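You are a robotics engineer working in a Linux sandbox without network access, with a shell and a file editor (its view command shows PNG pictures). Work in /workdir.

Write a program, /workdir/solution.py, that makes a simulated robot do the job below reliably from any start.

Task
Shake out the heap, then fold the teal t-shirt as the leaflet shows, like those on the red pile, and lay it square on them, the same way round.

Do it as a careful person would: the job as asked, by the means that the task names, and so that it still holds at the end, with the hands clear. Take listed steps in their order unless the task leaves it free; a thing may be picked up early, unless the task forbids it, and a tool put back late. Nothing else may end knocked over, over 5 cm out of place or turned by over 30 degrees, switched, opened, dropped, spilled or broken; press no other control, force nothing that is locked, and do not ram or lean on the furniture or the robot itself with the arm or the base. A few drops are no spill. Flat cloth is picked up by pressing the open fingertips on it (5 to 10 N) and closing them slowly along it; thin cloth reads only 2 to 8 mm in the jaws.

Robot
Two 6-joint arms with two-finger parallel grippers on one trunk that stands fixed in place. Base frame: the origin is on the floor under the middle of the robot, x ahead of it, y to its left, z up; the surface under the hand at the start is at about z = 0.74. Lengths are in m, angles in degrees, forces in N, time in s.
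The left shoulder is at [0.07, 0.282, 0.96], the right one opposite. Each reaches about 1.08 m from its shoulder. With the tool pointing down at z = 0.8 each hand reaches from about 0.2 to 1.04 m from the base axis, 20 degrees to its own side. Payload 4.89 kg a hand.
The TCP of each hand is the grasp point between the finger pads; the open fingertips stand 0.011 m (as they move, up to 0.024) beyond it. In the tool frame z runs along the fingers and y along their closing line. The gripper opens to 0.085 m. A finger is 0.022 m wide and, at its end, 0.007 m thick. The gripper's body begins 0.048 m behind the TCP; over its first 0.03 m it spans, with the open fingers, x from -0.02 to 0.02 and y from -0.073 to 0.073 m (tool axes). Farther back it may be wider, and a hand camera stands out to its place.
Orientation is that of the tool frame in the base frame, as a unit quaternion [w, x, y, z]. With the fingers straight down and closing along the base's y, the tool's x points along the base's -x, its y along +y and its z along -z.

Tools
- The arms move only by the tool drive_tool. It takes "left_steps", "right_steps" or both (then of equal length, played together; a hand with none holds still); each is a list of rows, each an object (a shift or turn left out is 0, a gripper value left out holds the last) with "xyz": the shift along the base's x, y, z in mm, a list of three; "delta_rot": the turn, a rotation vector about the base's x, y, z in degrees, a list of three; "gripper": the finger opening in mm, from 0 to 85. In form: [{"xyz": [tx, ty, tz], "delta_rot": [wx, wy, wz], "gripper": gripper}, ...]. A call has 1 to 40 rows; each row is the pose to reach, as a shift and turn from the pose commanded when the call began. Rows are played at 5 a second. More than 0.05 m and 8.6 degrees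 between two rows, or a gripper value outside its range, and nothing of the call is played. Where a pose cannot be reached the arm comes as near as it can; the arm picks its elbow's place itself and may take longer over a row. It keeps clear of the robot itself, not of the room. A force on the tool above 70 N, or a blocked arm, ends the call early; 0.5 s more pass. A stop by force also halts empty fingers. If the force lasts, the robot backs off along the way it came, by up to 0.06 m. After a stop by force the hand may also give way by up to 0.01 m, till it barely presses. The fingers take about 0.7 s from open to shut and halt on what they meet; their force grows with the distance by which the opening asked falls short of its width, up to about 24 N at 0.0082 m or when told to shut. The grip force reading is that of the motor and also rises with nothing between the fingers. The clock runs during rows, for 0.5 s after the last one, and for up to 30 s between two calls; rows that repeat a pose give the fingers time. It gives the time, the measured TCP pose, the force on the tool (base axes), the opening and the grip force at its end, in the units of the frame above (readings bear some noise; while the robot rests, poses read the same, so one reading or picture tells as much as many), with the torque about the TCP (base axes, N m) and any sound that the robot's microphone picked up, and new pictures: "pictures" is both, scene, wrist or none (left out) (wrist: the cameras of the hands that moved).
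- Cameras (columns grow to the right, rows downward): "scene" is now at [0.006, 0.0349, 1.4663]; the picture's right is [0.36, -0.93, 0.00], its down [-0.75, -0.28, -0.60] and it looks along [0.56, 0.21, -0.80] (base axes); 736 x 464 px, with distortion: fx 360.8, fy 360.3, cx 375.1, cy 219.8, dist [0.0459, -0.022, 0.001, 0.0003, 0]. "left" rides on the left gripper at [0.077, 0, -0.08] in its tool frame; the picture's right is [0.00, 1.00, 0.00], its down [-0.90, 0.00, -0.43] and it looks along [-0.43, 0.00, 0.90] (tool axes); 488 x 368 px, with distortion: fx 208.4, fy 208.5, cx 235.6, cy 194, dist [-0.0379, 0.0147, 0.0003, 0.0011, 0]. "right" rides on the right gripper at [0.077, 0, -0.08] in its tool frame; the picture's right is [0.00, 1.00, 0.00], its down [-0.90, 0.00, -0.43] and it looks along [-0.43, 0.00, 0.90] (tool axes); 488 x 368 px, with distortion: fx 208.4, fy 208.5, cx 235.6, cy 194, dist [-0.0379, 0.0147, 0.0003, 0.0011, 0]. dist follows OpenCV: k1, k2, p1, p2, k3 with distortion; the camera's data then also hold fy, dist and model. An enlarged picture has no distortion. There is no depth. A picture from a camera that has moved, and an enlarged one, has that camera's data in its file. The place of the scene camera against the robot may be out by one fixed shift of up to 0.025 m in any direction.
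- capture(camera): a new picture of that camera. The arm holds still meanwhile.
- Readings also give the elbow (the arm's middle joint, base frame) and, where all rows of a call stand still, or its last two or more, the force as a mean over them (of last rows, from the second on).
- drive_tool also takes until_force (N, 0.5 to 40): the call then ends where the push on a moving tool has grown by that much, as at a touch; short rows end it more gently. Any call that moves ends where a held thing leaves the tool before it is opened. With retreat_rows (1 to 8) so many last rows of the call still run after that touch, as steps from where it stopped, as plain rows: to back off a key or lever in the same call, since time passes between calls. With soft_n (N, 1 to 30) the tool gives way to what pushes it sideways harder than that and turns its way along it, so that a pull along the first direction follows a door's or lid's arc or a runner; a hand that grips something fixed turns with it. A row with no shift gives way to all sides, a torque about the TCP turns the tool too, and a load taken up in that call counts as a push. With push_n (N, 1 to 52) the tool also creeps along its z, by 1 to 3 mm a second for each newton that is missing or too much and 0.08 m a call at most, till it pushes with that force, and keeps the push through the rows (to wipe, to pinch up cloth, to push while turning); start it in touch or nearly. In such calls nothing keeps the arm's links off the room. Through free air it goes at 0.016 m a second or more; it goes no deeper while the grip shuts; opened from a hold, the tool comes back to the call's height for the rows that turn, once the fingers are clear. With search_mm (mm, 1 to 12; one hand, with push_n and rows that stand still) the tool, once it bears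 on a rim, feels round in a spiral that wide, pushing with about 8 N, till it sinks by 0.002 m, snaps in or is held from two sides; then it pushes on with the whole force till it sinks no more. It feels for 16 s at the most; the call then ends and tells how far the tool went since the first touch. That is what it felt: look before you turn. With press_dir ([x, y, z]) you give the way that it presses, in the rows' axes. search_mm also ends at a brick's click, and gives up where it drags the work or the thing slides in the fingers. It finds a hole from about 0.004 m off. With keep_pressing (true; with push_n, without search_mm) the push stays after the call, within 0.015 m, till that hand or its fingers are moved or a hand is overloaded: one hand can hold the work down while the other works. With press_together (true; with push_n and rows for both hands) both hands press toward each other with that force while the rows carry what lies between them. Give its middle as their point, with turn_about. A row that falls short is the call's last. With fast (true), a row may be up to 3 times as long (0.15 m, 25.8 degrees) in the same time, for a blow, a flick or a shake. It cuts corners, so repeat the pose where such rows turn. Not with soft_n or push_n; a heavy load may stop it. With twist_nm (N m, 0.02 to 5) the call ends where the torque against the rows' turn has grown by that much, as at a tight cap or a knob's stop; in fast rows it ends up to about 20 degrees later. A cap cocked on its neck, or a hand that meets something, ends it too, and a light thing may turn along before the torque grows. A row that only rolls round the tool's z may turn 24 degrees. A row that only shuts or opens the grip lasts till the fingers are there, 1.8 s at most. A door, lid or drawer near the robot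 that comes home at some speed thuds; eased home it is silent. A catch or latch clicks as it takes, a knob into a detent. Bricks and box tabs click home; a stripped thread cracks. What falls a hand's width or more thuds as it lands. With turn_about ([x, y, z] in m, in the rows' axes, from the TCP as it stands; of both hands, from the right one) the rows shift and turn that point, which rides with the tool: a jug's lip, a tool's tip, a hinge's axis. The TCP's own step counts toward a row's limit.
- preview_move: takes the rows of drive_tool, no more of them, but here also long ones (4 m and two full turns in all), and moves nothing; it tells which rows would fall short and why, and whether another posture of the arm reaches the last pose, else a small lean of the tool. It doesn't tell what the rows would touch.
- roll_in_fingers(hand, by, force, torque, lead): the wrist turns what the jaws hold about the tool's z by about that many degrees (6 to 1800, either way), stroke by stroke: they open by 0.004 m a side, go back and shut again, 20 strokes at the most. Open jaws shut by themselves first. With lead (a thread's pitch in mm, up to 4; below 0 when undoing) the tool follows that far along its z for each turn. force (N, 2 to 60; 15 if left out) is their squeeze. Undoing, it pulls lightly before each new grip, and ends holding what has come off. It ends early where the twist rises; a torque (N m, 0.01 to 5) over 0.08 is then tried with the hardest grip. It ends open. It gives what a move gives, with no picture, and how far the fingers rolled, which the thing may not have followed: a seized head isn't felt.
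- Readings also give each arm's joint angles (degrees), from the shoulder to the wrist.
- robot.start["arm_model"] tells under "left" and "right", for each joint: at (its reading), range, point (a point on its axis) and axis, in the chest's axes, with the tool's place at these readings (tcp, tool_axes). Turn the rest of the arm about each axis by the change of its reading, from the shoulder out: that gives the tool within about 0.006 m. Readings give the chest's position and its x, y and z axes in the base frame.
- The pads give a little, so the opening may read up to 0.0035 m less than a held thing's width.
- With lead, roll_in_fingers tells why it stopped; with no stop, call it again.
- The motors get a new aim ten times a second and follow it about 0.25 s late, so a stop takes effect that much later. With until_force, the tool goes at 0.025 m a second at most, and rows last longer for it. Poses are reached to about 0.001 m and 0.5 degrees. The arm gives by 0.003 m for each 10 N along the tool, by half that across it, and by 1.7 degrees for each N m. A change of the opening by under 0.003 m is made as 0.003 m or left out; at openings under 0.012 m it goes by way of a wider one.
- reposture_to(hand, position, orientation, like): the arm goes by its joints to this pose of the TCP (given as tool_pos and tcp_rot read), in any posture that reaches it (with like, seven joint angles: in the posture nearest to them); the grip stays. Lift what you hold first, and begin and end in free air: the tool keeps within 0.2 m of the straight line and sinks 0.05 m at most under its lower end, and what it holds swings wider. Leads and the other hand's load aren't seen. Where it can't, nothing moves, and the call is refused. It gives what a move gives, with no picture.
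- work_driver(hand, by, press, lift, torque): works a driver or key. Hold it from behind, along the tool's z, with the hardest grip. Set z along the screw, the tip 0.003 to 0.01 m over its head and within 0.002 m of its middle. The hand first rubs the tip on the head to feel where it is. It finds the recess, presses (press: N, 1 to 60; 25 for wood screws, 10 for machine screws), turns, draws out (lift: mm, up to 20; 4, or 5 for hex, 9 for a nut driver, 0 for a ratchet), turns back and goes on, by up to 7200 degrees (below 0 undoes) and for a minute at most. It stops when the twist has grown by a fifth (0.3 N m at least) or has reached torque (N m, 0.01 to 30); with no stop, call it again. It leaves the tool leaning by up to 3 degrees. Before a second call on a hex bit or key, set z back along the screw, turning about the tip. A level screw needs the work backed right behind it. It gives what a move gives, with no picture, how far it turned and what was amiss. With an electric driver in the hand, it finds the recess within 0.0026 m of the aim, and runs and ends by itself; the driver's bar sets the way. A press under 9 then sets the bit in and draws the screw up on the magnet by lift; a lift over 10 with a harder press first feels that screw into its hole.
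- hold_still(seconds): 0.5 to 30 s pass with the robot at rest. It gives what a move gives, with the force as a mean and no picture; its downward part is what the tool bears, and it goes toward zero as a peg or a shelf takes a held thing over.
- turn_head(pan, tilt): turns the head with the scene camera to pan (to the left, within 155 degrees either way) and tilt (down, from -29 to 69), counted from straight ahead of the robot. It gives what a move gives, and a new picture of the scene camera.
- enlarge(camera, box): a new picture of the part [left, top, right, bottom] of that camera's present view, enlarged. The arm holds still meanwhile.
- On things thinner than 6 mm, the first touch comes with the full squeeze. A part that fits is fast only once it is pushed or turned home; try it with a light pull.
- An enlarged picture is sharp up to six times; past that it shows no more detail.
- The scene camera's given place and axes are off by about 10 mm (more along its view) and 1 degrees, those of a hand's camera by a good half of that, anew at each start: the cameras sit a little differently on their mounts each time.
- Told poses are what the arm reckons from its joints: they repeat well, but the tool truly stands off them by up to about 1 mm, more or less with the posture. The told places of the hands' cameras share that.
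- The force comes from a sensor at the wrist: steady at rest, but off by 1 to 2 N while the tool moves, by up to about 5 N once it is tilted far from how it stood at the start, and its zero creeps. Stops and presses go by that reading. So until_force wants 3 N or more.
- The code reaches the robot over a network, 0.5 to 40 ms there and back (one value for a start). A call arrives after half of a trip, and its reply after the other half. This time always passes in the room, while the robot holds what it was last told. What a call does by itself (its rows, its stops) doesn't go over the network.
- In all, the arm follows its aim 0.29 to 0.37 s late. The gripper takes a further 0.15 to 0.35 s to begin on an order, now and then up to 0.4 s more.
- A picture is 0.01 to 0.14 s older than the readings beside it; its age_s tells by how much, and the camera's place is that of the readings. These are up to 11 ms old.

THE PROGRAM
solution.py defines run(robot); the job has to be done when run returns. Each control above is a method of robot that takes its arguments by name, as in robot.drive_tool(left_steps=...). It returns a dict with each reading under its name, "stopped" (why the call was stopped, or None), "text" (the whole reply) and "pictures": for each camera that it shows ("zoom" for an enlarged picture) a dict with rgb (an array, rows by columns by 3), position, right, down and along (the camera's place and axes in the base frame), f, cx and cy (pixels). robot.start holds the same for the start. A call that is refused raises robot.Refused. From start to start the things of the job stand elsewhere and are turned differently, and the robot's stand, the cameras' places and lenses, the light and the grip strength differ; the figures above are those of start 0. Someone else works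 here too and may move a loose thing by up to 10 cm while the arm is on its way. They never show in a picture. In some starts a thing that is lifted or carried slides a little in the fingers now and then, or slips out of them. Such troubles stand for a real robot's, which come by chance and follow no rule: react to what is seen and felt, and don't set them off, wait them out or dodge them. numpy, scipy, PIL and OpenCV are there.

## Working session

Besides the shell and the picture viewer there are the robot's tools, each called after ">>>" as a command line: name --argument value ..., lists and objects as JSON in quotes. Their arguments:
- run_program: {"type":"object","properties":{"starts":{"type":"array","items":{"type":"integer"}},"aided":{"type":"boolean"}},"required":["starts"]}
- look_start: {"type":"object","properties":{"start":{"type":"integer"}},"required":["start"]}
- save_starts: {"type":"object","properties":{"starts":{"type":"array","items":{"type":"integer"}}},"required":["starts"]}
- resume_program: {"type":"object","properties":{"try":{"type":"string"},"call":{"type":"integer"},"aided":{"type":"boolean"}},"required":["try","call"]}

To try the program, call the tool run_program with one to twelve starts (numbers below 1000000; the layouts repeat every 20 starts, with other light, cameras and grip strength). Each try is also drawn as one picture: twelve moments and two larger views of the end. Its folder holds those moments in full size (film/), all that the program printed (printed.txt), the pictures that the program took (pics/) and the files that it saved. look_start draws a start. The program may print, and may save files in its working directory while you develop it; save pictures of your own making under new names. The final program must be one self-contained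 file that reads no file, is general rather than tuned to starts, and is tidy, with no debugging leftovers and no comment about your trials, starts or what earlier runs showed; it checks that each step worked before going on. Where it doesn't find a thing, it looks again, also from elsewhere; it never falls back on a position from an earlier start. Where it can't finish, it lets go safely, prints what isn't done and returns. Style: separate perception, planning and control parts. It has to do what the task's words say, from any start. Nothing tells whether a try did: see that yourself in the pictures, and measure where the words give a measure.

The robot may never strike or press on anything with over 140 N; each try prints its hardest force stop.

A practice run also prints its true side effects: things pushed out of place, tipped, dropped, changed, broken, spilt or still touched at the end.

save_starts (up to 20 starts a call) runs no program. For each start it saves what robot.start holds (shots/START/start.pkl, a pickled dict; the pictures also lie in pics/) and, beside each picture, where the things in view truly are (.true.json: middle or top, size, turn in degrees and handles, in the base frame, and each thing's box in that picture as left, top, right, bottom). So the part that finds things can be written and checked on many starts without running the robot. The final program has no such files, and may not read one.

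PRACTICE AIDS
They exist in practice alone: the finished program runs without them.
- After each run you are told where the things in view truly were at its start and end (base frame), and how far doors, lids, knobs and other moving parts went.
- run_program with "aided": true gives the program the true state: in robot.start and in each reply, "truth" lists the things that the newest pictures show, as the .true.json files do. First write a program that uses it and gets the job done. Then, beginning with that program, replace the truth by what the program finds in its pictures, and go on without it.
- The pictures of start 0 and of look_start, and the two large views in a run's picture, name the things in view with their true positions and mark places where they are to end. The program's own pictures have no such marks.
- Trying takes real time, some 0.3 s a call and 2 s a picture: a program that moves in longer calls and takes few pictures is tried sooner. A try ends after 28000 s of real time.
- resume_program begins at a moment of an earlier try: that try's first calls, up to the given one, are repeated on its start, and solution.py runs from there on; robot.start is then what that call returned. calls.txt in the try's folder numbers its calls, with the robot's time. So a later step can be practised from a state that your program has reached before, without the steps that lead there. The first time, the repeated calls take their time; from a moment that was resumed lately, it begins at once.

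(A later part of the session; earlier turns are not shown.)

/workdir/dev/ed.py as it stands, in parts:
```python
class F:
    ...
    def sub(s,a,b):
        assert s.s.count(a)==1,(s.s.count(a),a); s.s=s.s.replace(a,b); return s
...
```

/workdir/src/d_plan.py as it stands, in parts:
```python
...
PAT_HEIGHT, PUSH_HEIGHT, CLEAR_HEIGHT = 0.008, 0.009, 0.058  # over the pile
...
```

```bash
cd /workdir; cat src/e_*.py; cat dev/x6.py; cat dev/x_base.py
```

```text
# ---------------------------------------------------------------- control: arms and cameras

class Arms:
    """Moves the two hands through poses given in the base frame."""

    def __init__(self, robot):
        self.robot = robot
        self.reading = robot.start
        self.obstacles = np.zeros((0, 3))  # points that the wrists keep clear of

    def pose(self, hand):
        w, x, y, z = self.reading[hand + "_tcp_rot"]
        rot = Rotation.from_quat([x, y, z, w])
        return Pose(np.array(self.reading[hand + "_tool_pos"]) + rot.apply([0, 0, TIP]), rot)

    def holds(self, hand, least=0.0006):
        return least < self.reading[hand + "_opening"] < 0.018

    def check_hold(self, hands, when):
        if not all(self.holds(hand) for hand in hands):
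            raise Spoiled(f"the shirt was not in the fingers {when}")

    def _steps(self, tracks):
        steps = {}
        for hand, track in tracks.items():
            now, rows = self.pose(hand), []
            for pose in track:
                rows.append({"xyz": ((pose.tcp - now.tcp) * 1000).tolist(),
                             "delta_rot": (pose.rot * now.rot.inv()).as_rotvec(degrees=True).tolist()})
                if pose.grip is not None:
                    rows[-1]["gripper"] = float(pose.grip)
            steps[hand + "_steps"] = rows
        return steps

    def play(self, tracks, **options):
        """Plays one pose a row; False if the robot stopped early."""
        for first in range(0, len(next(iter(tracks.values()))), 40):
            part = {hand: track[first:first + 40] for hand, track in tracks.items()}
            try:
                self.reading = self.robot.drive_tool(**self._steps(part), **options)
            except self.robot.Refused as refusal:
                raise Spoiled(f"a move was refused: {refusal}") from refusal
            if self.reading["stopped"]:
                return False
        return True

    def tracks(self, ways, stride, twist):
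        """Rows that lead the hands together through their waypoints in even steps."""
        now = {hand: self.pose(hand) for hand in ways}
        tracks = {hand: [] for hand in ways}
        for goals in zip(*ways.values()):
            goals = dict(zip(ways, goals))
            turns = {hand: (goals[hand].rot * now[hand].rot.inv()).as_rotvec() for hand in ways}
            count = max(1, *(math.ceil(max(np.linalg.norm(goals[hand].tcp - now[hand].tcp) / stride,
                                           math.degrees(np.linalg.norm(turns[hand])) / twist) - 1e-6)
                             for hand in ways))
            for hand, goal in goals.items():
                for share in np.arange(1, count + 1) / count:
                    tracks[hand].append(Pose(now[hand].tip + share * (goal.tip - now[hand].tip),
                                             Rotation.from_rotvec(share * turns[hand]) * now[hand].rot, goal.grip))
            now = goals
        return tracks

    def reachable(self, ways):
        return {hand: [within_reach(hand, pose, self.obstacles) for pose in (way if isinstance(way, list) else [way])]
                for hand, way in ways.items()}

    def could_follow(self, ways):
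        """Asks the robot, without moving, whether the hands can go through these waypoints."""
        try:
            reply = self.robot.preview_move(**self._steps(self.tracks(self.reachable(ways), 0.08, 20.0)))
        except self.robot.Refused:
            return False
        return "would fall short" not in reply["text"]

    def attempt(self, ways, speed):
        """Goes through waypoints at about `speed` m/s; True if the last ones were reached."""
        ways = self.reachable(ways)
        fast = speed > 0.225
        tracks = self.tracks(ways, speed / 5, 20.0 if fast else 8.0)
        return self.play(tracks, fast=fast) and all(self.is_at(hand, way[-1]) for hand, way in ways.items())

    def move(self, ways, speed):
        if not self.attempt(ways, speed):
            raise Spoiled("a hand did not get where it had to go")

    def is_at(self, hand, goal):
        now = self.pose(hand)
        return np.linalg.norm(now.tip - goal.tip) < 0.015 and (now.rot * goal.rot.inv()).magnitude() < 0.15

    def rise(self, hands, height, speed=0.3):
        self.attempt({hand: self.pose(hand).moved(height * UP) for hand in hands}, speed)

    def rest(self, hands=HANDS, poses=REST):
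        """Both hands at once; if they block each other, the one that has crossed over goes first."""
        away = [hand for hand in hands if not self.is_at(hand, poses[hand])]
        if not away or self.attempt({hand: way_to_rest(hand, self.pose(hand), poses[hand]) for hand in away}, 0.65):
            return
        order = sorted(hands, key=lambda hand: SIDE[hand] * self.pose(hand).tip[1])
        for hand in order[1:]:
            self.attempt({hand: ASIDE[hand]}, 0.4)
        for hand in order:
            self.attempt({hand: poses[hand]}, 0.4)

    def set_grip(self, hands, opening):
        self.play({hand: [replace(self.pose(hand), grip=opening)] for hand in hands})

    def pinch(self, widths, force=7.5):
        """Presses the open fingertips on the cloth and shuts them along it."""
        self.play({hand: [replace(self.pose(hand), grip=grip) for grip in (width, width, 0)]
                   for hand, width in widths.items()}, push_n=force, press_dir=[0, 0, -1])

    def tauten(self, widest, step, slack):
        """Draws the hands apart until the cloth between them pulls, then eases off; gives their distance."""
        gap = self.pose("left").tip - self.pose("right").tip
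        apart = at_height(unit(gap[:2]), 0)
        shifts = np.arange(step, max(2 * step, (widest - np.linalg.norm(gap)) / 2), step)
        self.play({hand: [self.pose(hand).moved(side * shift * apart) for shift in shifts]
                   for hand, side in SIDE.items()}, until_force=3)
        self.play({hand: [self.pose(hand).moved(-side * slack * apart)] for hand, side in SIDE.items()})
        return np.linalg.norm(self.pose("left").tip - self.pose("right").tip)

    def shake(self, hands, swing):
        self.play({hand: [within_reach(hand, self.pose(hand).moved(share * np.array(swing)), self.obstacles)
                          for share in (1, -0.7, 1, -0.7, 0, 0)] for hand in hands}, fast=True)
        self.check_hold(hands, "after shaking")


class Eyes:
    """The head camera, calibrated on the robot's own fingertips, and the hand cameras."""

    def __init__(self, robot):
        self.robot = robot
        self.error = np.zeros(6)
        self.wide = None

    def aim(self, pan):
        self.wide = self.robot.turn_head(pan=pan, tilt=50)["pictures"]["scene"]

    def whole(self):
        return View(self.robot.capture(camera="scene")["pictures"]["scene"], self.error)

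    def around(self, points):
        box = View(self.wide, self.error).box_around(points)
        return View(self.robot.enlarge(camera="scene", box=box)["pictures"]["zoom"], self.error)

    def from_hand(self, hand):
        return View(self.robot.capture(camera=hand)["pictures"][hand])

    def calibrate(self, arms):
        sightings, self.error = [], np.zeros(6)
        for spots in 2 * SHOW_FINGERS:
            if len(sightings) >= 5:
                break
            arms.attempt({hand: showing_pose(hand, np.array(spot), self.wide["position"])
                          for hand, spot in zip(HANDS, spots)}, 0.6)
            arms.set_grip(HANDS, 0)
            for hand in HANDS:
                pose = arms.pose(hand)
                view = self.around(pose.tip + 0.07 * np.vstack([np.eye(3), -np.eye(3)]))
                found = find_fingertip(view, pose)
                if found:
                    sightings.append((view.picture, pose, *found))
        if len(sightings) < 3:
            raise Trouble("the head camera does not see the fingertips")
        self.error = fit_mount_error(sightings)
def pts(job):
    o = job.look_on_pile(); b=mean_box([fit_box(x,job.pile.frame.angle) for x in o])
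    c=job.pile.frame.turn_back(b.corners()-job.pile.corners())
    job.arms.robot.capture(camera='scene'); t=job.arms.robot.teal(); tb=(job.pile.frame.local(np.array(t['corners']))*1000).round(); tb=tb[np.lexsort((tb[:,1],tb[:,0]>0))]
    print(' mid',(job.pile.frame.local(b.frame.origin)*1000).round(),'ang %.1f'%wrap(b.frame.angle-job.pile.frame.angle),'off %.0f'%(np.abs(c).max()*1000),'%.0fx%.0f'%(b.length*1000,b.width*1000),tb.astype(int).ravel().tolist()); return b
def push(job,b,shift,turn,us,force,play=0.004):
    G=Frame(job.pile.frame.world(shift),job.pile.frame.angle+turn); A=job.arms
    for u in us:
        ways={}
        for hand,side in SIDE.items():
            s=job.pile.frame.local(spread_box(b).frame.world([u,side*0.06])); g=job.pile.frame.local(G.world([u,side*0.06])); d=g-s; g=g+play*d/max(np.linalg.norm(d),0.004)
            ways[hand]=touch_way(job.pile,hand,90,[s*[1,side],g*[1,side]],0.011 if force else 0.006)
        A.move({h:[w[0].moved(0.04*UP,0),w[0]] for h,w in ways.items()},0.4)
        A.move({h:w[:2] for h,w in ways.items()},0.12)
        rows={h:[A.pose(h).moved(k*(w[3].tip-w[1].tip)) for k in (0,0,.2,.4,.6,.8,1,1)] for h,w in ways.items()}
        A.play(rows,**(dict(push_n=force,press_dir=[0,0,-1]) if force else {}))
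        log('F',[A.reading[h+'_ft_force'] for h in HANDS],[A.pose(h).tip[2] for h in HANDS])
        A.rise(HANDS,0.05,0.15)
    print('to',shift,turn,us,force,end=':'); return pts(job)
def experiment(job):
    for k,c in enumerate((Collar(.008,-.049,.099,.076),Collar(.022,-.027,.105,.086))): job.touch([smoothing_ways(job.pile,c,90)],0.12)
    b=pts(job); U=(-0.075,0.05)
    b=push(job,b,[0.008,0.012],-7,U,8)
    b=push(job,b,[0,0],0,U,8)
    b=push(job,b,[-0.008,-0.012],7,U,0)
    b=push(job,b,[0,0],0,U,0)
    b=push(job,b,[0,0],0,U,8)

# ---- development only: experiments on the pile
def truth_now(job,tag):
    job.arms.robot.capture(camera='scene'); t=job.arms.robot.teal()
    F=job.pile.frame
    log('STATE',tag,'top',t['top_z'],'box',(F.local(np.array(t['corners']))*1000).round().tolist(),'neck',(F.local(np.array(t['neck']))*1000).round(),'%.3f'%t['neck'][2],'hem',(F.local(np.array(t['own_corners'][:2]))*1000).round().tolist(),'centre',(F.local(np.array(t['centre']))*1000).round(),t['centre'][2])
    print('STATE',tag,'top',t['top_z'],'box',(F.local(np.array(t['corners']))*1000).round().tolist(),'neck',(F.local(np.array(t['neck']))*1000).round(),'cz',t['centre'][2])
def stereo(job,tag,frame=None,z=0.80):
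    import pickle
    F=frame or job.pile.frame; pics=[]
    for d in ((0,0),(0.05,0),(0,0.05)):
        job.arms.move({'right':viewing_pose(F.origin+np.array(d)-0.017,-80)},0.6)
        job.arms.play({'right':[job.arms.pose('right')]})
        if not pics: wide=job.arms.robot.capture(camera='right')['pictures']['right']; p0=job.arms.pose('right').tip
        w=dict(wide,position=np.array(wide['position'])+job.arms.pose('right').tip-p0)
        box=View(w).box_around([at_height(c,z) for c in Box(F,.28,.25).corners()])
        pics.append(job.arms.robot.enlarge(camera='right',box=box)['pictures']['zoom'])
    pickle.dump((pics,F.origin,F.angle),open(f'st_{tag}.pkl','wb'))
def oblique(job,tag):
    snap(tag,job.eyes.around([over(c,z) for c in replace(job.pile,length=.27,width=.24).corners() for z in(0.03,0.06)]))
def begin(robot):
    robot=Spy(robot); job=Job(robot)
    job.arms.rest()
    job.eyes.wide=robot.capture(camera='scene')['pictures']['scene']
    view=View(job.eyes.wide); table=find_table(view)
    job.scene=Scene(table,find_leaflet(view,table),Box(Frame(np.array(PILES[LAYOUT][:2]),PILES[LAYOUT][2]),*PACKET_SIZE).corners()); job.arms.obstacles=job.scene.obstacles
    x,y,a=PILES[LAYOUT]; job.pile=Box(Frame(np.array([x,y]),a),*PACKET_SIZE)
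    return job
def run(robot):
    try: experiment(begin(robot))
    except Exception:
        import traceback; print(traceback.format_exc())
```

```bash
cd /workdir; cat src/f_*.py
```

```text
# ---------------------------------------------------------------- control: the job

MOST_STEPS = 90
MOST_LAYS = 6  # in a row, before the shirt is shaken out from the beginning
MOST_TURNS = 4  # times that it is laid on the pile
MOST_SMOOTHINGS, MOST_PUSHES = 4, 5
HEAD_PANS = (3, 28, -22)
FLAT_MISFIT = 0.018
PACKET_LEAST, PACKET_MOST = (0.21, 0.165), (0.262, 0.203)  # its length and width before it is turned over
ROLLED_SHARE, CREASED_SHARE = 0.017, 0.03  # creases that call for another stroke, and for folding anew
RELEASE_OPENING = 22


class Job:
    """Looks at the shirt before each step, and does what its shape then calls for."""

    def __init__(self, robot):
        self.arms, self.eyes = Arms(robot), Eyes(robot)
        self.scene = None
        self.view = None
        self.pile = None      # the pile's rectangle as the hand camera measured it
        self.folds = 0        # folds begun since the shirt lay flat
        self.heading = 0.0    # where its collar points
        self.slack = 0.0      # how loosely it lay before the first fold
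        self.lays = []        # by which holds it was laid since it was last a heap or folded
        self.stroked = []     # the sides whose sleeve was stroked since it was last laid
        self.strokes = []     # strokes over the folded-up hem that are still allowed
        self.turns = 0        # times that it was laid on the pile
        self.failures = 0     # spoiled steps in a row
        self.tried = []       # spots that were pinched since the shirt was last lifted
        self.done = False

    def do(self):
        self.survey()
        for _ in range(MOST_STEPS):
            try:
                self.step()
                self.failures, self.tried = 0, []
            except Spoiled:
                self.failures += 1
                self.let_go()
            if self.done:
                return
        raise Trouble("too many steps went wrong")

    def step(self):
        outline = self.look(PACKET_TOP if self.folds == 3 else FLAT_TOP)
        shape = self.recognise(outline)
        if shape is None or self.failures >= 3:
            self.shake_out(outline)
        elif self.folds < 2:
            self.fold_side(shape)
        elif self.folds == 2:
            self.fold_hem(shape)
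        elif self.strokes and crease_share(self.view, shape) > ROLLED_SHARE:
            self.stroke_hem(Frame(shape.frame.world([-shape.length / 2, 0]), shape.frame.angle))
        elif not is_placed(shape, self.scene):
            self.swing_round(shape)
        elif not self.pile:
            self.measure_pile()
        else:
            self.turn_onto_pile(shape)

    def recognise(self, outline):
        """The shirt's neat shape after the last fold or, if that did not come off, before it; else None."""
        for self.folds in sorted({self.folds, max(self.folds - 1, 0), 0}, reverse=True):
            shape = self.as_packet(outline) if self.folds == 3 else self.as_flat(outline)
            if shape:
                self.heading = shape.frame.angle
                return shape
        return None

    def as_flat(self, outline):
        right = right_side(self.heading)
        shirt = fit_pattern(outline, [right, -right][:self.folds], [self.heading] if self.folds else (0, 180))
        if self.folds:
            return shirt if shirt.misfit < FLAT_MISFIT + 0.004 else None
        right = right_side(shirt.frame.angle)
        flat = shirt.misfit < FLAT_MISFIT and not (right in shirt.tucked and right in self.stroked)
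        return shirt if flat and abs(wrap(shirt.frame.angle, 0, 180)) < 20 and print_share(self.view) < 0.005 else None

    def as_packet(self, outline):
        packet = fit_box(outline, self.heading)
        size = np.array([packet.length, packet.width])
        square = (size > PACKET_LEAST).all() and (size < PACKET_MOST).all() and packet.beyond(outline) < 0.015
        return packet if square and (self.strokes or crease_share(self.view, packet) < CREASED_SHARE) else None

    # ---- looking

    def survey(self):
        """Finds the table, the leaflet, the pile and the shirt, from other head poses if need be."""
        for pan in HEAD_PANS:
            self.eyes.aim(pan)
            self.eyes.calibrate(self.arms)
            for poses in (REST, ASIDE):
                self.arms.rest(poses=poses)
                view = self.eyes.whole()
                table = find_table(view)
                scene = Scene(table, find_leaflet(view, table), find_pile(view, table))
                if scene.pile is not None and find_shirt(view, scene, TABLE_Z) is not None:
                    self.scene, self.pile = scene, None
                    return
        raise Trouble("the teal shirt or the red pile is nowhere in sight")

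    def look(self, height=FLAT_TOP, hands=HANDS):
        """The shirt's outline as it lies now, seen with the given hands empty and out of the way."""
        if caught := [hand for hand in hands if self.arms.holds(hand)]:
            self.leave(caught)
        self.arms.rest(hands)
        view = self.eyes.whole()
        if len(hands) == 2:
            self.update_scene(view)
        rough = find_shirt(view, self.scene, TABLE_Z + height)
        if rough is not None:
            self.view = self.eyes.around([over(xy + margin, 0) for xy in rough[::5] for margin in (-0.04, 0.04)])
            outline = find_shirt(self.view, self.scene, TABLE_Z + height)
            return rough if outline is None else outline
        self.let_go()
        self.survey()
        raise Spoiled("the shirt was out of sight")

    def update_scene(self, view):
        table, pile = self.scene.table, find_pile(view, self.scene.table)
        if pile is None or area_of(pile) < 0.03:
            pile = self.scene.pile
        if spatial.distance.directed_hausdorff(pile, self.scene.pile)[0] > 0.008:
            self.pile = None
        self.scene = Scene(table, find_leaflet(view, table), pile)
        self.arms.obstacles = self.scene.obstacles

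    def measure(self, spot, mask, height):
        """Outlines of a colour's patch near a spot, from the right hand's camera turned both ways."""
        outlines = []
        for yaw in (-80, 100):
            pose = viewing_pose(spot, yaw)
            self.arms.move({"right": [replace(pose, rot=attitude(10)), pose] if yaw > 0 else pose}, 0.6)
            self.view = self.eyes.from_hand("right")
            found = [o for o in blobs(self.view, mask(self.view), TABLE_Z + height, 0.015)
                     if np.linalg.norm(o.mean(0) - spot) < 0.16]
            if not found:
                raise Spoiled("the hand camera did not see the top of the pile")
            outlines.append(found[0])
        return outlines

    def measure_pile(self):
        outlines = self.measure(middle_of(self.scene.pile), red_mask, PILE_HEIGHT - 0.01)
        self.pile = Box(mean_frame([fit_box(o, collar_heading(o)).frame for o in outlines]), *PACKET_SIZE)

    # ---- taking and leaving

    def pinch(self, grasps, height):
        """Gives the hands whose pinch came up empty."""
        self.arms.move({hand: grasp.pose(HOVER) for hand, grasp in grasps.items()}, 0.5)
        self.arms.move({hand: grasp.pose(height) for hand, grasp in grasps.items()}, 0.15)
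        self.arms.pinch({hand: grasp.width * 1000 for hand, grasp in grasps.items()})
        return [hand for hand in grasps if not self.arms.holds(hand)]

    def take(self, grasps):
        """Pinches crumpled cloth; where the fingers come up empty, once more, wider and farther in."""
        self.tried += [grasp.spot for grasp in grasps.values()]
        empty = self.pinch(grasps, 0.005)
        if empty:
            self.arms.rise(empty, HOVER)
            self.pinch({hand: replace(grasps[hand], width=0.05, rim=grasps[hand].rim + 0.012) for hand in empty}, 0.002)
        self.arms.check_hold(grasps, "after a pinch")

    def take_by_top(self, hand, spot):
        """Comes down on a heap until it bears, and grips what is under the fingers."""
        self.arms.move({hand: Pose(over(spot, 0.16), attitude(), 50)}, 0.5)
        self.arms.move({hand: Pose(over(spot, 0.07), attitude(), 50)}, 0.2)
        self.arms.play({hand: [Pose(over(spot, height), attitude()) for height in (0.035, 0.0)]}, until_force=3)
        self.arms.set_grip([hand], 0)
        self.arms.check_hold([hand], "after a grip on the heap")

    def leave(self, hands):
        self.arms.set_grip(hands, 45)
        self.arms.rise(hands, 0.1)

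    def let_go(self):
        """Sets down whatever the hands hold on the free part of the table, and clears away."""
        holding = [hand for hand in HANDS if self.arms.holds(hand)]
        tips = np.array([self.arms.pose(hand).tip for hand in holding])
        if holding and self.scene and tips[:, 2].max() > TABLE_Z + 0.05:
            self.arms.rest([hand for hand in HANDS if hand not in holding], ASIDE)
            shift = at_height([self.scene.table.near + 0.25, spread_line(self.scene)] - tips.mean(0)[:2], 0)
            self.arms.attempt({hand: self.arms.pose(hand).moved(shift + max(0, 0.98 - tip[2]) * UP)
                               for hand, tip in zip(holding, tips)}, 0.2)
            self.arms.attempt({hand: replace(self.arms.pose(hand), tip=over(self.arms.pose(hand).tip, 0.08))
                               for hand in holding}, 0.2)
        low = [hand for hand in HANDS if self.arms.pose(hand).tip[2] < 0.95]
        self.arms.set_grip(HANDS, 45)
        if low:
            self.arms.rise(low, 0.1, 0.2)
            self.arms.rest(low)
        self.arms.rest()

    # ---- shaking out

    def shake_out(self, outline):
        """One round of shaking and laying, by the best hold that the shirt offers.

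        Hung by its sleeves, the shirt frees its hem; hung by its hem, it can be laid flat on its front.
        """
        self.folds, self.stroked = 0, []
        after_hem = self.lays[-1:] == ["hem"]
        spread = area_of(outline) > 0.055 and len(self.lays) < MOST_LAYS
        hem = find_hem(outline) if spread or not after_hem else None
        corner = find_hem_corner(self.view, outline)
        if spread and after_hem and (grasps := sleeve_ends(outline, self.heading, self.scene, self.tried)):
            self.lay_by_corners(grasps)
        elif hem and abs(wrap(hem.angle, 0, 180)) < 50 and self.are_free(grasps := hem_grasps(hem, HEM_HOLD)):
            self.lay_by_hem(grasps)
        elif spread and corner and (grasps := hem_corners(outline, corner, self.scene, self.tried)):
            self.lay_by_hem(grasps)
        elif spread and (grasps := two_corners(outline, self.scene, self.tried)):
            self.lay_by_corners(grasps)
        else:
            self.lays = []
            self.find_two_ends(outline)
            self.lay_by_corners()

    def are_free(self, grasps):
        return all(grasp.is_free(hand, self.scene, self.tried) for hand, grasp in grasps.items())

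    def trail(self, hand):
        """Lifts what the hand holds, shakes it, and lays it down drawn out."""
        top, *down = trail_way(self.scene)
        start = self.arms.pose(hand).tip
        self.arms.move({hand: [Pose(over(0.7 * start + 0.3 * top.tip, 0.33), attitude()), top]}, 0.35)
        self.arms.shake([hand], (0, 0, -0.055))
        self.arms.move({hand: down}, 0.3)
        self.arms.check_hold([hand], "at the end of a trail")
        self.tried = []

    def take_far_end(self, hand, outline, point):
        grasp = far_end(hand, outline, point, self.scene, self.tried)
        if not grasp:
            raise Spoiled("no end of the shirt was in reach")
        self.take({hand: grasp})

    def find_two_ends(self, outline):
        """What trails farthest behind a held point is a corner: gets one such into each hand."""
        centre = outline.mean(0)
        hand = "left" if centre[1] > -0.1 else "right"
        if hand == "right":
            self.arms.rest(["left"], ASIDE)
        self.take_by_top(hand, centre)
        self.trail(hand)
        held = self.arms.pose(hand).tip
        self.leave([hand])
        self.arms.rest([hand])
        self.take_far_end("left", self.look(), held)
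        self.trail("left")
        self.take_far_end("right", self.look(hands=["right"]), self.arms.pose("left").tip)

    def hang(self, x, depth, widest, yaw):
        """Raises the shirt between both hands, draws it taut and shakes it; gives the hands' distance."""
        span = np.linalg.norm(self.arms.pose("left").tip - self.arms.pose("right").tip) - 0.02
        self.arms.rise(HANDS, 0.08, 0.22)
        self.arms.move(curtain(x, spread_line(self.scene), depth + 0.07, min(span, widest - 0.05), yaw), 0.3)
        span = self.arms.tauten(widest, 0.005, 0.008)
        self.arms.shake(HANDS, (0.04, 0, 0.04))
        return span

    def lay_by_corners(self, grasps=None):
        """Hangs the shirt by two points, which the hands may hold already, and lays it down toward the robot."""
        if grasps:
            self.take(grasps)
        depth, end = 0.34, max(self.scene.table.near + 0.07, 0.35)
        span = self.hang(end + 0.6 * depth, depth, SHIRT_DIAGONAL, 0)
        self.arms.move(together(lay_steps(end + depth + DRAG, end, spread_line(self.scene), depth, span, 0)), 0.3)
        self.leave(HANDS)
        self.lays.append("corners")

    def lay_by_hem(self, grasps):
        """Hangs the shirt by its hem, sees which way it faces, and lays it on its front."""
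        x, y = near_end(self.scene) + 0.22, spread_line(self.scene)
        self.take(grasps)
        span = self.hang(x, HEM_DEPTH, 2 * HEM_HOLD + 0.02, 90)
        self.view = self.eyes.around([over((x, y + aside), height)
                                      for aside in (-0.27, 0.27) for height in (0.04, 0.52)])
        onward = -1 if print_share(self.view) > 0.008 else 1
        for ways in hem_lay_ways(x, onward, span, self.scene):
            self.arms.move(ways, 0.3)
        self.arms.check_hold(HANDS, "when it was laid down")
        self.arms.set_grip(HANDS, RELEASE_OPENING)
        self.arms.move({hand: release_way(self.arms.pose(hand), np.array([onward, 0])) for hand in HANDS}, 0.15)
        self.heading = azimuth([-onward, 0])
        self.lays.append("hem")
        hem = Frame(np.array([hem_line(self.scene, onward) + 0.02 * onward, y]), self.heading)
        self.stroke(hem_stroke_ways(hem, HEM_HOLD - 0.01, LAY_STROKE))

    def stroke(self, ways):
        self.arms.move({hand: way[0] for hand, way in ways.items()}, 0.4)
        self.arms.move(ways, 0.12)

    # ---- folding

    def fold(self, flaps, height, least):
        """Pinches again where the jaws read less than `least`, which means that layers are missing."""
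        thin = list(flaps)
        for again in (False, True):
            if again:
                self.arms.set_grip(thin, 30)
            self.pinch({hand: flaps[hand].grasp for hand in thin}, height)
            thin = [hand for hand in thin if not self.arms.holds(hand, least)]
            if not thin:
                break
        self.arms.check_hold(flaps, "after a pinch")
        self.folds, self.lays = self.folds + 1, []
        self.arms.move({hand: flap.way() for hand, flap in flaps.items()}, 0.17)
        self.arms.check_hold(flaps, "at the end of a fold")
        self.arms.set_grip(flaps, RELEASE_OPENING)
        self.arms.move({hand: release_way(self.arms.pose(hand), heading(flap.line.angle))
                        for hand, flap in flaps.items()}, 0.12)

    def fold_side(self, shirt):
        """Folds in the side on the robot's right first; the other once both hands can reach it."""
        right = right_side(shirt.frame.angle)
        side = -right if self.folds else right
        if self.folds and (shift := folding_shift(shirt, self.scene)) is not None:
            self.draw_right(shirt, right, shift)
        elif side in shirt.tucked and side not in self.stroked:
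            self.stroked.append(side)
            self.stroke({"left" if self.folds else "right": sleeve_stroke_way(shirt, side)})
        else:
            self.slack = self.slack if self.folds else slack_in(shirt)
            flaps = side_flaps(shirt, side, side_fold_line(shirt, side, self.folds, self.slack))
            self.fold(flaps, 0.005, 0.001)
            hand, sleeve = next(iter(flaps.items()))
            self.arms.move({hand: sleeve.stroke(CUFF_STROKE)}, 0.12)

    def draw_right(self, shirt, side, shift):
        """Presses on the folded right side with both hands and draws the shirt toward it."""
        spots = sorted((shirt.frame.world([u, 0.055 * side]) for u in (0.11, 0.33)), key=lambda xy: xy[0])
        poses = {hand: Pose(over(spot, 0.006), attitude(), 25) for hand, spot in zip(HANDS, spots)}
        self.arms.move({hand: pose.moved(HOVER * UP, 25) for hand, pose in poses.items()}, 0.5)
        self.arms.move(poses, 0.15)
        steps = np.linspace(np.zeros(3), at_height(shift, 0), 10)
        self.arms.play({hand: [self.arms.pose(hand).moved(step) for step in steps] for hand in HANDS}, push_n=4)
        self.arms.rise(HANDS, HOVER)

    def fold_hem(self, strip):
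        self.strokes = list(HEM_STROKES)
        self.fold(hem_flaps(strip), 0.007, 0.0029)
        self.stroke_hem(hem_fold_line(strip))

    def stroke_hem(self, fold_line):
        hem = Frame(fold_line.world([HEM_FLAP, 0]), fold_line.angle + 180)
        self.stroke(hem_stroke_ways(hem, HEM_APART, self.strokes.pop(0)))

    # ---- turning over

    def swing_round(self, packet):
        """Presses the open fingers on the packet and turns it on the table till both hands can scoop it."""
        goal = turning_place(self.scene)
        way = swing_way(packet.frame, goal)
        self.arms.move({"right": way[0].moved(HOVER * UP, 85)}, 0.5)
        self.arms.move({"right": way[0]}, 0.15)
        self.heading, self.strokes = goal.angle, []
        self.arms.play({"right": way}, push_n=4)
        self.arms.rise(["right"], HOVER)

    def scoop_up(self, packet):
        scoops = {hand: Scoop(packet, hand) for hand in HANDS}
        self.arms.move({hand: scoop.approach() for hand, scoop in scoops.items()}, 0.5)
        self.arms.move({hand: scoop.pose(-0.015, 0.006) for hand, scoop in scoops.items()}, 0.15)
        self.arms.play({hand: [scoop.pose(-0.015, -0.006)] for hand, scoop in scoops.items()}, until_force=3)
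        touch = np.mean([self.arms.pose(hand).tip[2] - scoop.pose(0, 0).tip[2] for hand, scoop in scoops.items()])
        height = np.clip(touch + 0.0007, -0.001, 0.002)
        self.arms.play({hand: scoop.way_in(height) for hand, scoop in scoops.items()})
        self.arms.set_grip(HANDS, 0)
        self.arms.check_hold(HANDS, "after scooping")
        half = self.arms.tauten(packet.width - 0.02, 0.0015, 0.003) / 2
        frame = scoops["left"].frame
        return frame, Hold(half, -np.mean([frame.local(self.arms.pose(hand).tip)[0] for hand in HANDS]))

    def check_hanging(self, hold):
        """A layer that the fingers have missed unfolds and hangs down."""
        tips = [self.arms.pose(hand).tip for hand in HANDS]
        view = self.eyes.around([tip + [0, aside, rise]
                                 for tip in tips for aside in (-0.1, 0.1) for rise in (0.1, -0.3)])
        if hanging_depth(view, *tips) > hold.depth + 0.045:
            raise Spoiled("the shirt came unfolded")

    def choose_lay(self, hold):
        """The best carry and lay that keep the hands clear of the robot's own shoulder."""
        for ahead, toward in LAY_CHOICES:
            carry, lay = hold.carry_and_lay(self.pile.frame, ahead - BODY_MARGIN, toward)
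            if self.arms.could_follow({hand: carry[hand] + lay[hand] for hand in HANDS}):
                return hold.carry_and_lay(self.pile.frame, ahead, toward)
        raise Trouble("the hands cannot get over the pile")

    def turn_onto_pile(self, packet):
        frame, hold = self.scoop_up(packet)
        self.folds = 0
        self.arms.move(hold.lift(frame), 0.2)
        self.check_hanging(hold)
        carry, lay = self.choose_lay(hold)
        self.arms.move(carry, 0.22)
        self.arms.check_hold(HANDS, "over the pile")
        self.arms.move(lay, 0.13)
        self.slip_out()
        self.inspect(self.tidy())

    def slip_out(self):
        """Draws the loosened fingers out sideways."""
        self.arms.set_grip(HANDS, RELEASE_OPENING)
        outward = {hand: heading(self.pile.frame.angle + side * (90 - LAY_SKEW)) for hand, side in SIDE.items()}
        ways = {hand: [self.arms.pose(hand).moved(at_height(reach * way, rise))
                       for reach, rise in ((0.05, 0.004), (0.06, 0.06))] for hand, way in outward.items()}
        if not self.arms.attempt(ways, 0.06):
            self.arms.move(ways, 0.06)

    # ---- tidying on the pile

    def look_on_pile(self):
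        self.arms.rest()
        outlines = self.measure(self.pile.frame.origin, teal_mask, PILE_HEIGHT + 0.016)
        self.arms.rest()
        return outlines

    def touch(self, choices, speed):
        """Goes the first of some ways on which the arms keep clear of each other and of the body."""
        for ways in choices:
            approach = {hand: [way[0].moved(0.04 * UP, 0), way[0]] for hand, way in ways.items()}
            nearer = {hand: [pose.moved([-BODY_MARGIN, 0, 0]) for pose in approach[hand] + way[1::2]]
                      for hand, way in ways.items()}
            if self.arms.could_follow(nearer):
                if self.arms.attempt(approach, 0.4):
                    self.arms.attempt(ways, speed)
                return

    def tidy(self):
        """Pushes the shirt into line, draws its collar open and pats it flat; gives its last outlines."""
        pushes, smoothings, patted = 0, 0, False
        while True:
            outlines = self.look_on_pile()
            packet = mean_box([fit_box(outline, self.pile.frame.angle) for outline in outlines])
            collar = find_collar(outlines, self.pile)
            if pushes < MOST_PUSHES and needs_pushing(self.pile, packet):
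                pushes += 1
                self.touch([pushing_ways(self.pile, packet, toward) for toward in TOUCH_LEANS], 0.06)
            elif patted:
                return outlines
            elif smoothings < MOST_SMOOTHINGS and needs_smoothing(collar):
                smoothings += 1
                self.touch([smoothing_ways(self.pile, collar, toward) for toward in TOUCH_LEANS], 0.12)
            else:
                patted = True
                self.touch([patting_ways(self.pile, *choice) for choice in itertools.product(PAT_REARS, TOUCH_LEANS)],
                           0.22)

    def inspect(self, outlines):
        """A shirt with a flaw is shaken out and folded anew; the last time, it is left as it lies."""
        self.turns += 1
        found = " and ".join(flaws(self.view, outlines, self.pile))
        if found:
            raise (Spoiled if self.turns < MOST_TURNS else Trouble)(found)
        self.done = True


def run(robot):
    job = Job(robot)
    try:
        job.do()
    except Trouble as trouble:
        with contextlib.suppress(Trouble):
            job.let_go()
        print(f"Not done: the shirt does not lie neatly folded on the pile, since {trouble}.")
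```

```bash
cd /workdir; cat dev/ed.py; python - <<'E'
import sys
sys.path.insert(0,'dev')
from ed import F
d=F('d')
d.sub('''PAT_HEIGHT, PUSH_HEIGHT, CLEAR_HEIGHT = 0.008, 0.009, 0.058  # over the pile
PUSH_V, PUSH_PLAY = 0.062, 0.005  # where the fingers press, and how far they go before the packet follows
''','''PAT_HEIGHT, PUSH_HEIGHT, CLEAR_HEIGHT = 0.008, 0.006, 0.058  # over the pile
PUSH_SPOTS = [(-0.075, 0.06), (0.05, 0.06)]  # from the packet's middle, on either side
PUSH_PLAY = 0.004  # how far the fingers go before the packet follows
MOST_ASKEW = 0.009  # how far a shift and a turn may put the packet's corners off the pile's
''')
E
sed -n 1,200p dev/wrap.py; cat dev/t15.py
```

```text
class F:
    def __init__(s,n):
        import glob; s.p=glob.glob(f'/workdir/src/{n}_*.py')[0] if len(n)==1 else n; s.s=open(s.p).read()
    def sub(s,a,b):
        assert s.s.count(a)==1,(s.s.count(a),a); s.s=s.s.replace(a,b); return s
    def between(s,a,b,new):
        i=s.s.index(a); j=s.s.index(b,i) if b else len(s.s); s.s=s.s[:i]+new+s.s[j:]; return s
    def __enter__(s): return s
    def __exit__(s,e,*a):
        if not e: open(s.p,'w').write(s.s)

# ---- development only: tracing
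class TimeUp(BaseException): pass
def _trace(cls,name,before=None,after=None):
    f=getattr(cls,name)
    def g(self,*a,**k):
        log('>',name,*[x for x in a if isinstance(x,(int,float,str))])
        if before: before(self,*a,**k)
        try: r=f(self,*a,**k)
        except Trouble as e: log('!!',name,e); raise
        if after: after(self,r,*a,**k)
        return r
    setattr(cls,name,g)
_STAGE=['heap']
def _stage(n): return lambda *a,**k:_STAGE.__setitem__(0,n)
def _looked(s,o,*a,**k):
    small=_STAGE[0] in('packet','twist'); snap(_STAGE[0],s.view,middle_of(o),0.16 if small else 0.33,0.75 if small else 0.743); log('  area %.3f'%area_of(o),middle_of(o),'print %.3f'%print_share(s.view))
_trace(Job,'look',after=_looked)
_trace(Job,'survey',after=lambda s,r:log('  cal',s.eyes.error*1000,s.scene.table,'pile left',s.scene.pile[:,1].max(),'leaflet left',s.scene.leaflet[:,1].max(initial=-1),'ridge',s.scene.leaflet_face[11]))
for n,t in(('find_two_ends','trail'),('lay_by_corners','spread'),('lay_by_hem','flat'),('fold_side','side'),('draw_right','slid'),('fold_hem','packet'),('stroke_hem','packet'),('swing_round','twist'),('let_go','heap')): _trace(Job,n,before=_stage(t))
_trace(Job,'step')
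_hc=hem_corners
def hem_corners(*a):
    r=_hc(*a)
    if r: log('> HEMC')
    return r
_se=sleeve_ends
def sleeve_ends(*a):
    r=_se(*a)
    if r: log('> SLEEVES')
    return r
_fp=fit_pattern
def fit_pattern(o,f,a):
    r=_fp(o,f,a); log('  fit',f,'misfit %.4f tucked %s'%(r.misfit,r.tucked),r.frame.origin,round(r.frame.angle,1)); return r
_trace(Job,'as_packet',after=lambda s,b,o:log('  ',fit_box(o,s.heading),'beyond %.3f'%fit_box(o,s.heading).beyond(o),'crease %.3f'%crease_share(s.view,fit_box(o,s.heading)),bool(b)))
_trace(Job,'hang',after=lambda s,r,x,depth,*a:(log('  span',r),snap('curtain',s.eyes.around([over((x,spread_line(s.scene)+d),h) for d in(-.3,.3) for h in(0,depth+.12)]))))
_trace(Job,'scoop_up',after=lambda s,r,b:(log('  ',r),snap('held',s.eyes.around([over(c,0.02) for c in replace(b,length=.3,width=.34).corners()]))))
_trace(Job,'measure',after=lambda s,r,spot,mask,h:(snap('end' if mask is teal_mask else 'pile',s.view,spot,0.16,TABLE_Z+h),log('  ',[fit_box(o,collar_heading(o) if mask is red_mask else s.pile.frame.angle) for o in r],print_share(s.view)),mask is teal_mask and log('  POINTS',(np.array(list(vars(find_collar(r,s.pile)).values()))*1000).round(),'EXT',(np.mean([[s.pile.frame.local(o).min(0),s.pile.frame.local(o).max(0)] for o in r],0).T.ravel()*1000).round())))
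def _pile_view(s,tag,h=0.06):
    v=s.eyes.around([over(c,z) for c in replace(s.pile,length=.27,width=.24).corners() for z in(0.03,h)]); snap(tag,v); t=s.arms.robot.teal()
    if t: log('  ONPILE',tag,'box',(s.pile.frame.local(np.array(t['corners']))*1000).round().tolist(),'neck',(s.pile.frame.local(np.array(t['neck']))*1000).round(),'hem',(s.pile.frame.local(np.array(t['own_corners'][:2]))*1000).round().tolist(),'top',t['top_z'])
_trace(Job,'slip_out',before=lambda s:_pile_view(s,'laid'),after=lambda s,r:_pile_view(s,'slipped'))
_trace(Job,'inspect',before=lambda s:(s.arms.rest(),_pile_view(s,'endhead'),log('  PILE',s.pile)))
_touch=Job.touch
def _touch2(s,choices,speed):
    if speed>0.2: _pile_view(s,'smoothed')
    n=s.arms.robot.n; r=_touch(s,choices,speed); log('  TOUCH',speed,r,'calls',s.arms.robot.n-n); return r
Job.touch=_touch2
_fl=flaws
def flaws(view,outlines,pile):
    bs=[fit_box(o,pile.frame.angle) for o in outlines]; r=_fl(view,outlines,pile)
    log('  FINAL off %.0f size %.0fx%.0f ang %.1f out %.0f'%(np.abs(pile.frame.turn_back(np.mean([b.corners() for b in bs],0)-pile.corners())).max()*1000,np.mean([b.length for b in bs])*1000,np.mean([b.width for b in bs])*1000,np.mean([wrap(b.frame.angle-pile.frame.angle) for b in bs]),np.mean([b.beyond(o) for b,o in zip(bs,outlines)])*1000),r); return r
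def _hanging(s):
    c=np.mean([s.arms.pose(h).tip for h in HANDS],0); v=s.eyes.around([c+(0,d,z) for d in(-.2,.2) for z in(.1,-.3)]); snap('hanging',v)
    import pickle; pickle.dump((v.picture,s.eyes.error,[s.arms.pose(h).tip for h in HANDS]),open(f'hang{_NS[0]}.pkl','wb'))
def _peek(s,tag):
    c=np.mean([s.arms.pose(h).tip for h in HANDS],0); snap(tag,s.eyes.around([over(c[:2]+d,z) for d in((-.22,-.15),(-.22,.15),(.08,.15),(.08,-.15)) for z in(0,.05)]))
_rw=release_way; _fold=Job.fold
def _fold2(s,flaps,*a):
    _fold(s,flaps,*a)
    if s.folds==3 and globals().get('PEEK'): _peek(s,'released')
Job.fold=_fold2
_trace(Job,'check_hanging',before=lambda s,h:_hanging(s))
_trace(Job,'choose_lay',after=lambda s,r,h:log('  LAY u %.3f toward %.0f'%(s.pile.frame.local(r[1]['left'][0].tip)[0]+LAY_END,wrap(azimuth(-r[1]['left'][0].rot.apply([0,0,1]))-s.pile.frame.angle))))
_tp=Job.turn_onto_pile
def _once(s,p):
    try: _tp(s,p)
    except Spoiled as e:
        log('!! turn',e)
        if ONCE: raise TimeUp()
        raise
Job.turn_onto_pile=_once
_run=run
def run(robot):
    robot=Spy(robot); k=layout(robot); V=dict(COMMON,**VAR.get(k,{})); log(k,V); robot.cap=V.pop('cap',1e9); globals().update(V)
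    try: _run(robot)
    except TimeUp: log('TIME UP')
    except Exception:
        import traceback; log(traceback.format_exc())
    log('END')
# end state of unlogged tries: the last two hand-camera pictures against the true pile
import sys,glob,json,cv2,numpy as np
sys.path.insert(0,'dev'); from montage import montage; from vis import load
exec(''.join(open(f).read() for f in sorted(glob.glob('src/[a-d]_*.py'))))
np.set_printoptions(precision=0,suppress=True,linewidth=200)
ims=[];lab=[]
for run in sys.argv[1].split(','):
  for d in sorted(glob.glob(f'runs/{run}_*')):
    s=int(d.split('start')[1]); T=json.load(open(sorted(glob.glob(f'shots/{s%20}/pics/*scene*.true.json'))[0]))['things']
    red=max((t for t in T if 'red' in t['name']),key=lambda t:t['centre'][2]); pile=Box(Frame(np.array(red['centre'][:2]),red['yaw']+90),.229,.189)
    fs=sorted(glob.glob(d+'/pics/*_right.png')); views=[View(load(f)) for f in fs[-2:]]
    os_=[[o for o in blobs(v,teal_mask(v),TABLE_Z+PILE_HEIGHT+.016,.015) if np.linalg.norm(o.mean(0)-pile.frame.origin)<.16][0] for v in views]
    bs=[fit_box(o,pile.frame.angle) for o in os_]
    c=pile.frame.local(np.mean([b.corners() for b in bs],0))-pile.frame.local(pile.corners())
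    ext=np.mean([[pile.frame.local(o).min(0),pile.frame.local(o).max(0)] for o in os_],0).T.ravel()*1000
    pts=np.mean([collar_points(o,pile.frame) for o in os_],0)*1000
    print(s,'pics',len(fs)-1,'corner off %2.0f'%(np.abs(c).max()*1000),'edges off',ext-[-114.5,114.5,-94.5,94.5],'size %.0fx%.0f'%(np.mean([b.length for b in bs])*1000,np.mean([b.width for b in bs])*1000),'ang %5.1f'%np.mean([wrap(b.frame.angle-pile.frame.angle) for b in bs]),'out %.0f'%np.mean([b.beyond(o)*1000 for o,b in zip(os_,bs)]),'collar mid %.0f span %.0f'%(pts.mean(),pts[0]-pts[1]))
    uv=np.stack(np.meshgrid(np.linspace(.15,-.15,400),np.linspace(.15,-.15,400),indexing='ij'),-1); px=views[1].project(np.dstack([pile.frame.world(uv),np.full((400,400),.798)])).astype(np.float32)
    im=cv2.remap(views[1].rgb,px[...,0],px[...,1],cv2.INTER_CUBIC)[...,::-1].copy(); cv2.rectangle(im,(200-126,200-153),(200+126,200+153),(0,255,255),1); ims.append(im); lab.append(str(s))
cv2.imwrite('v/a.png',montage(ims,4,400,lab))
```

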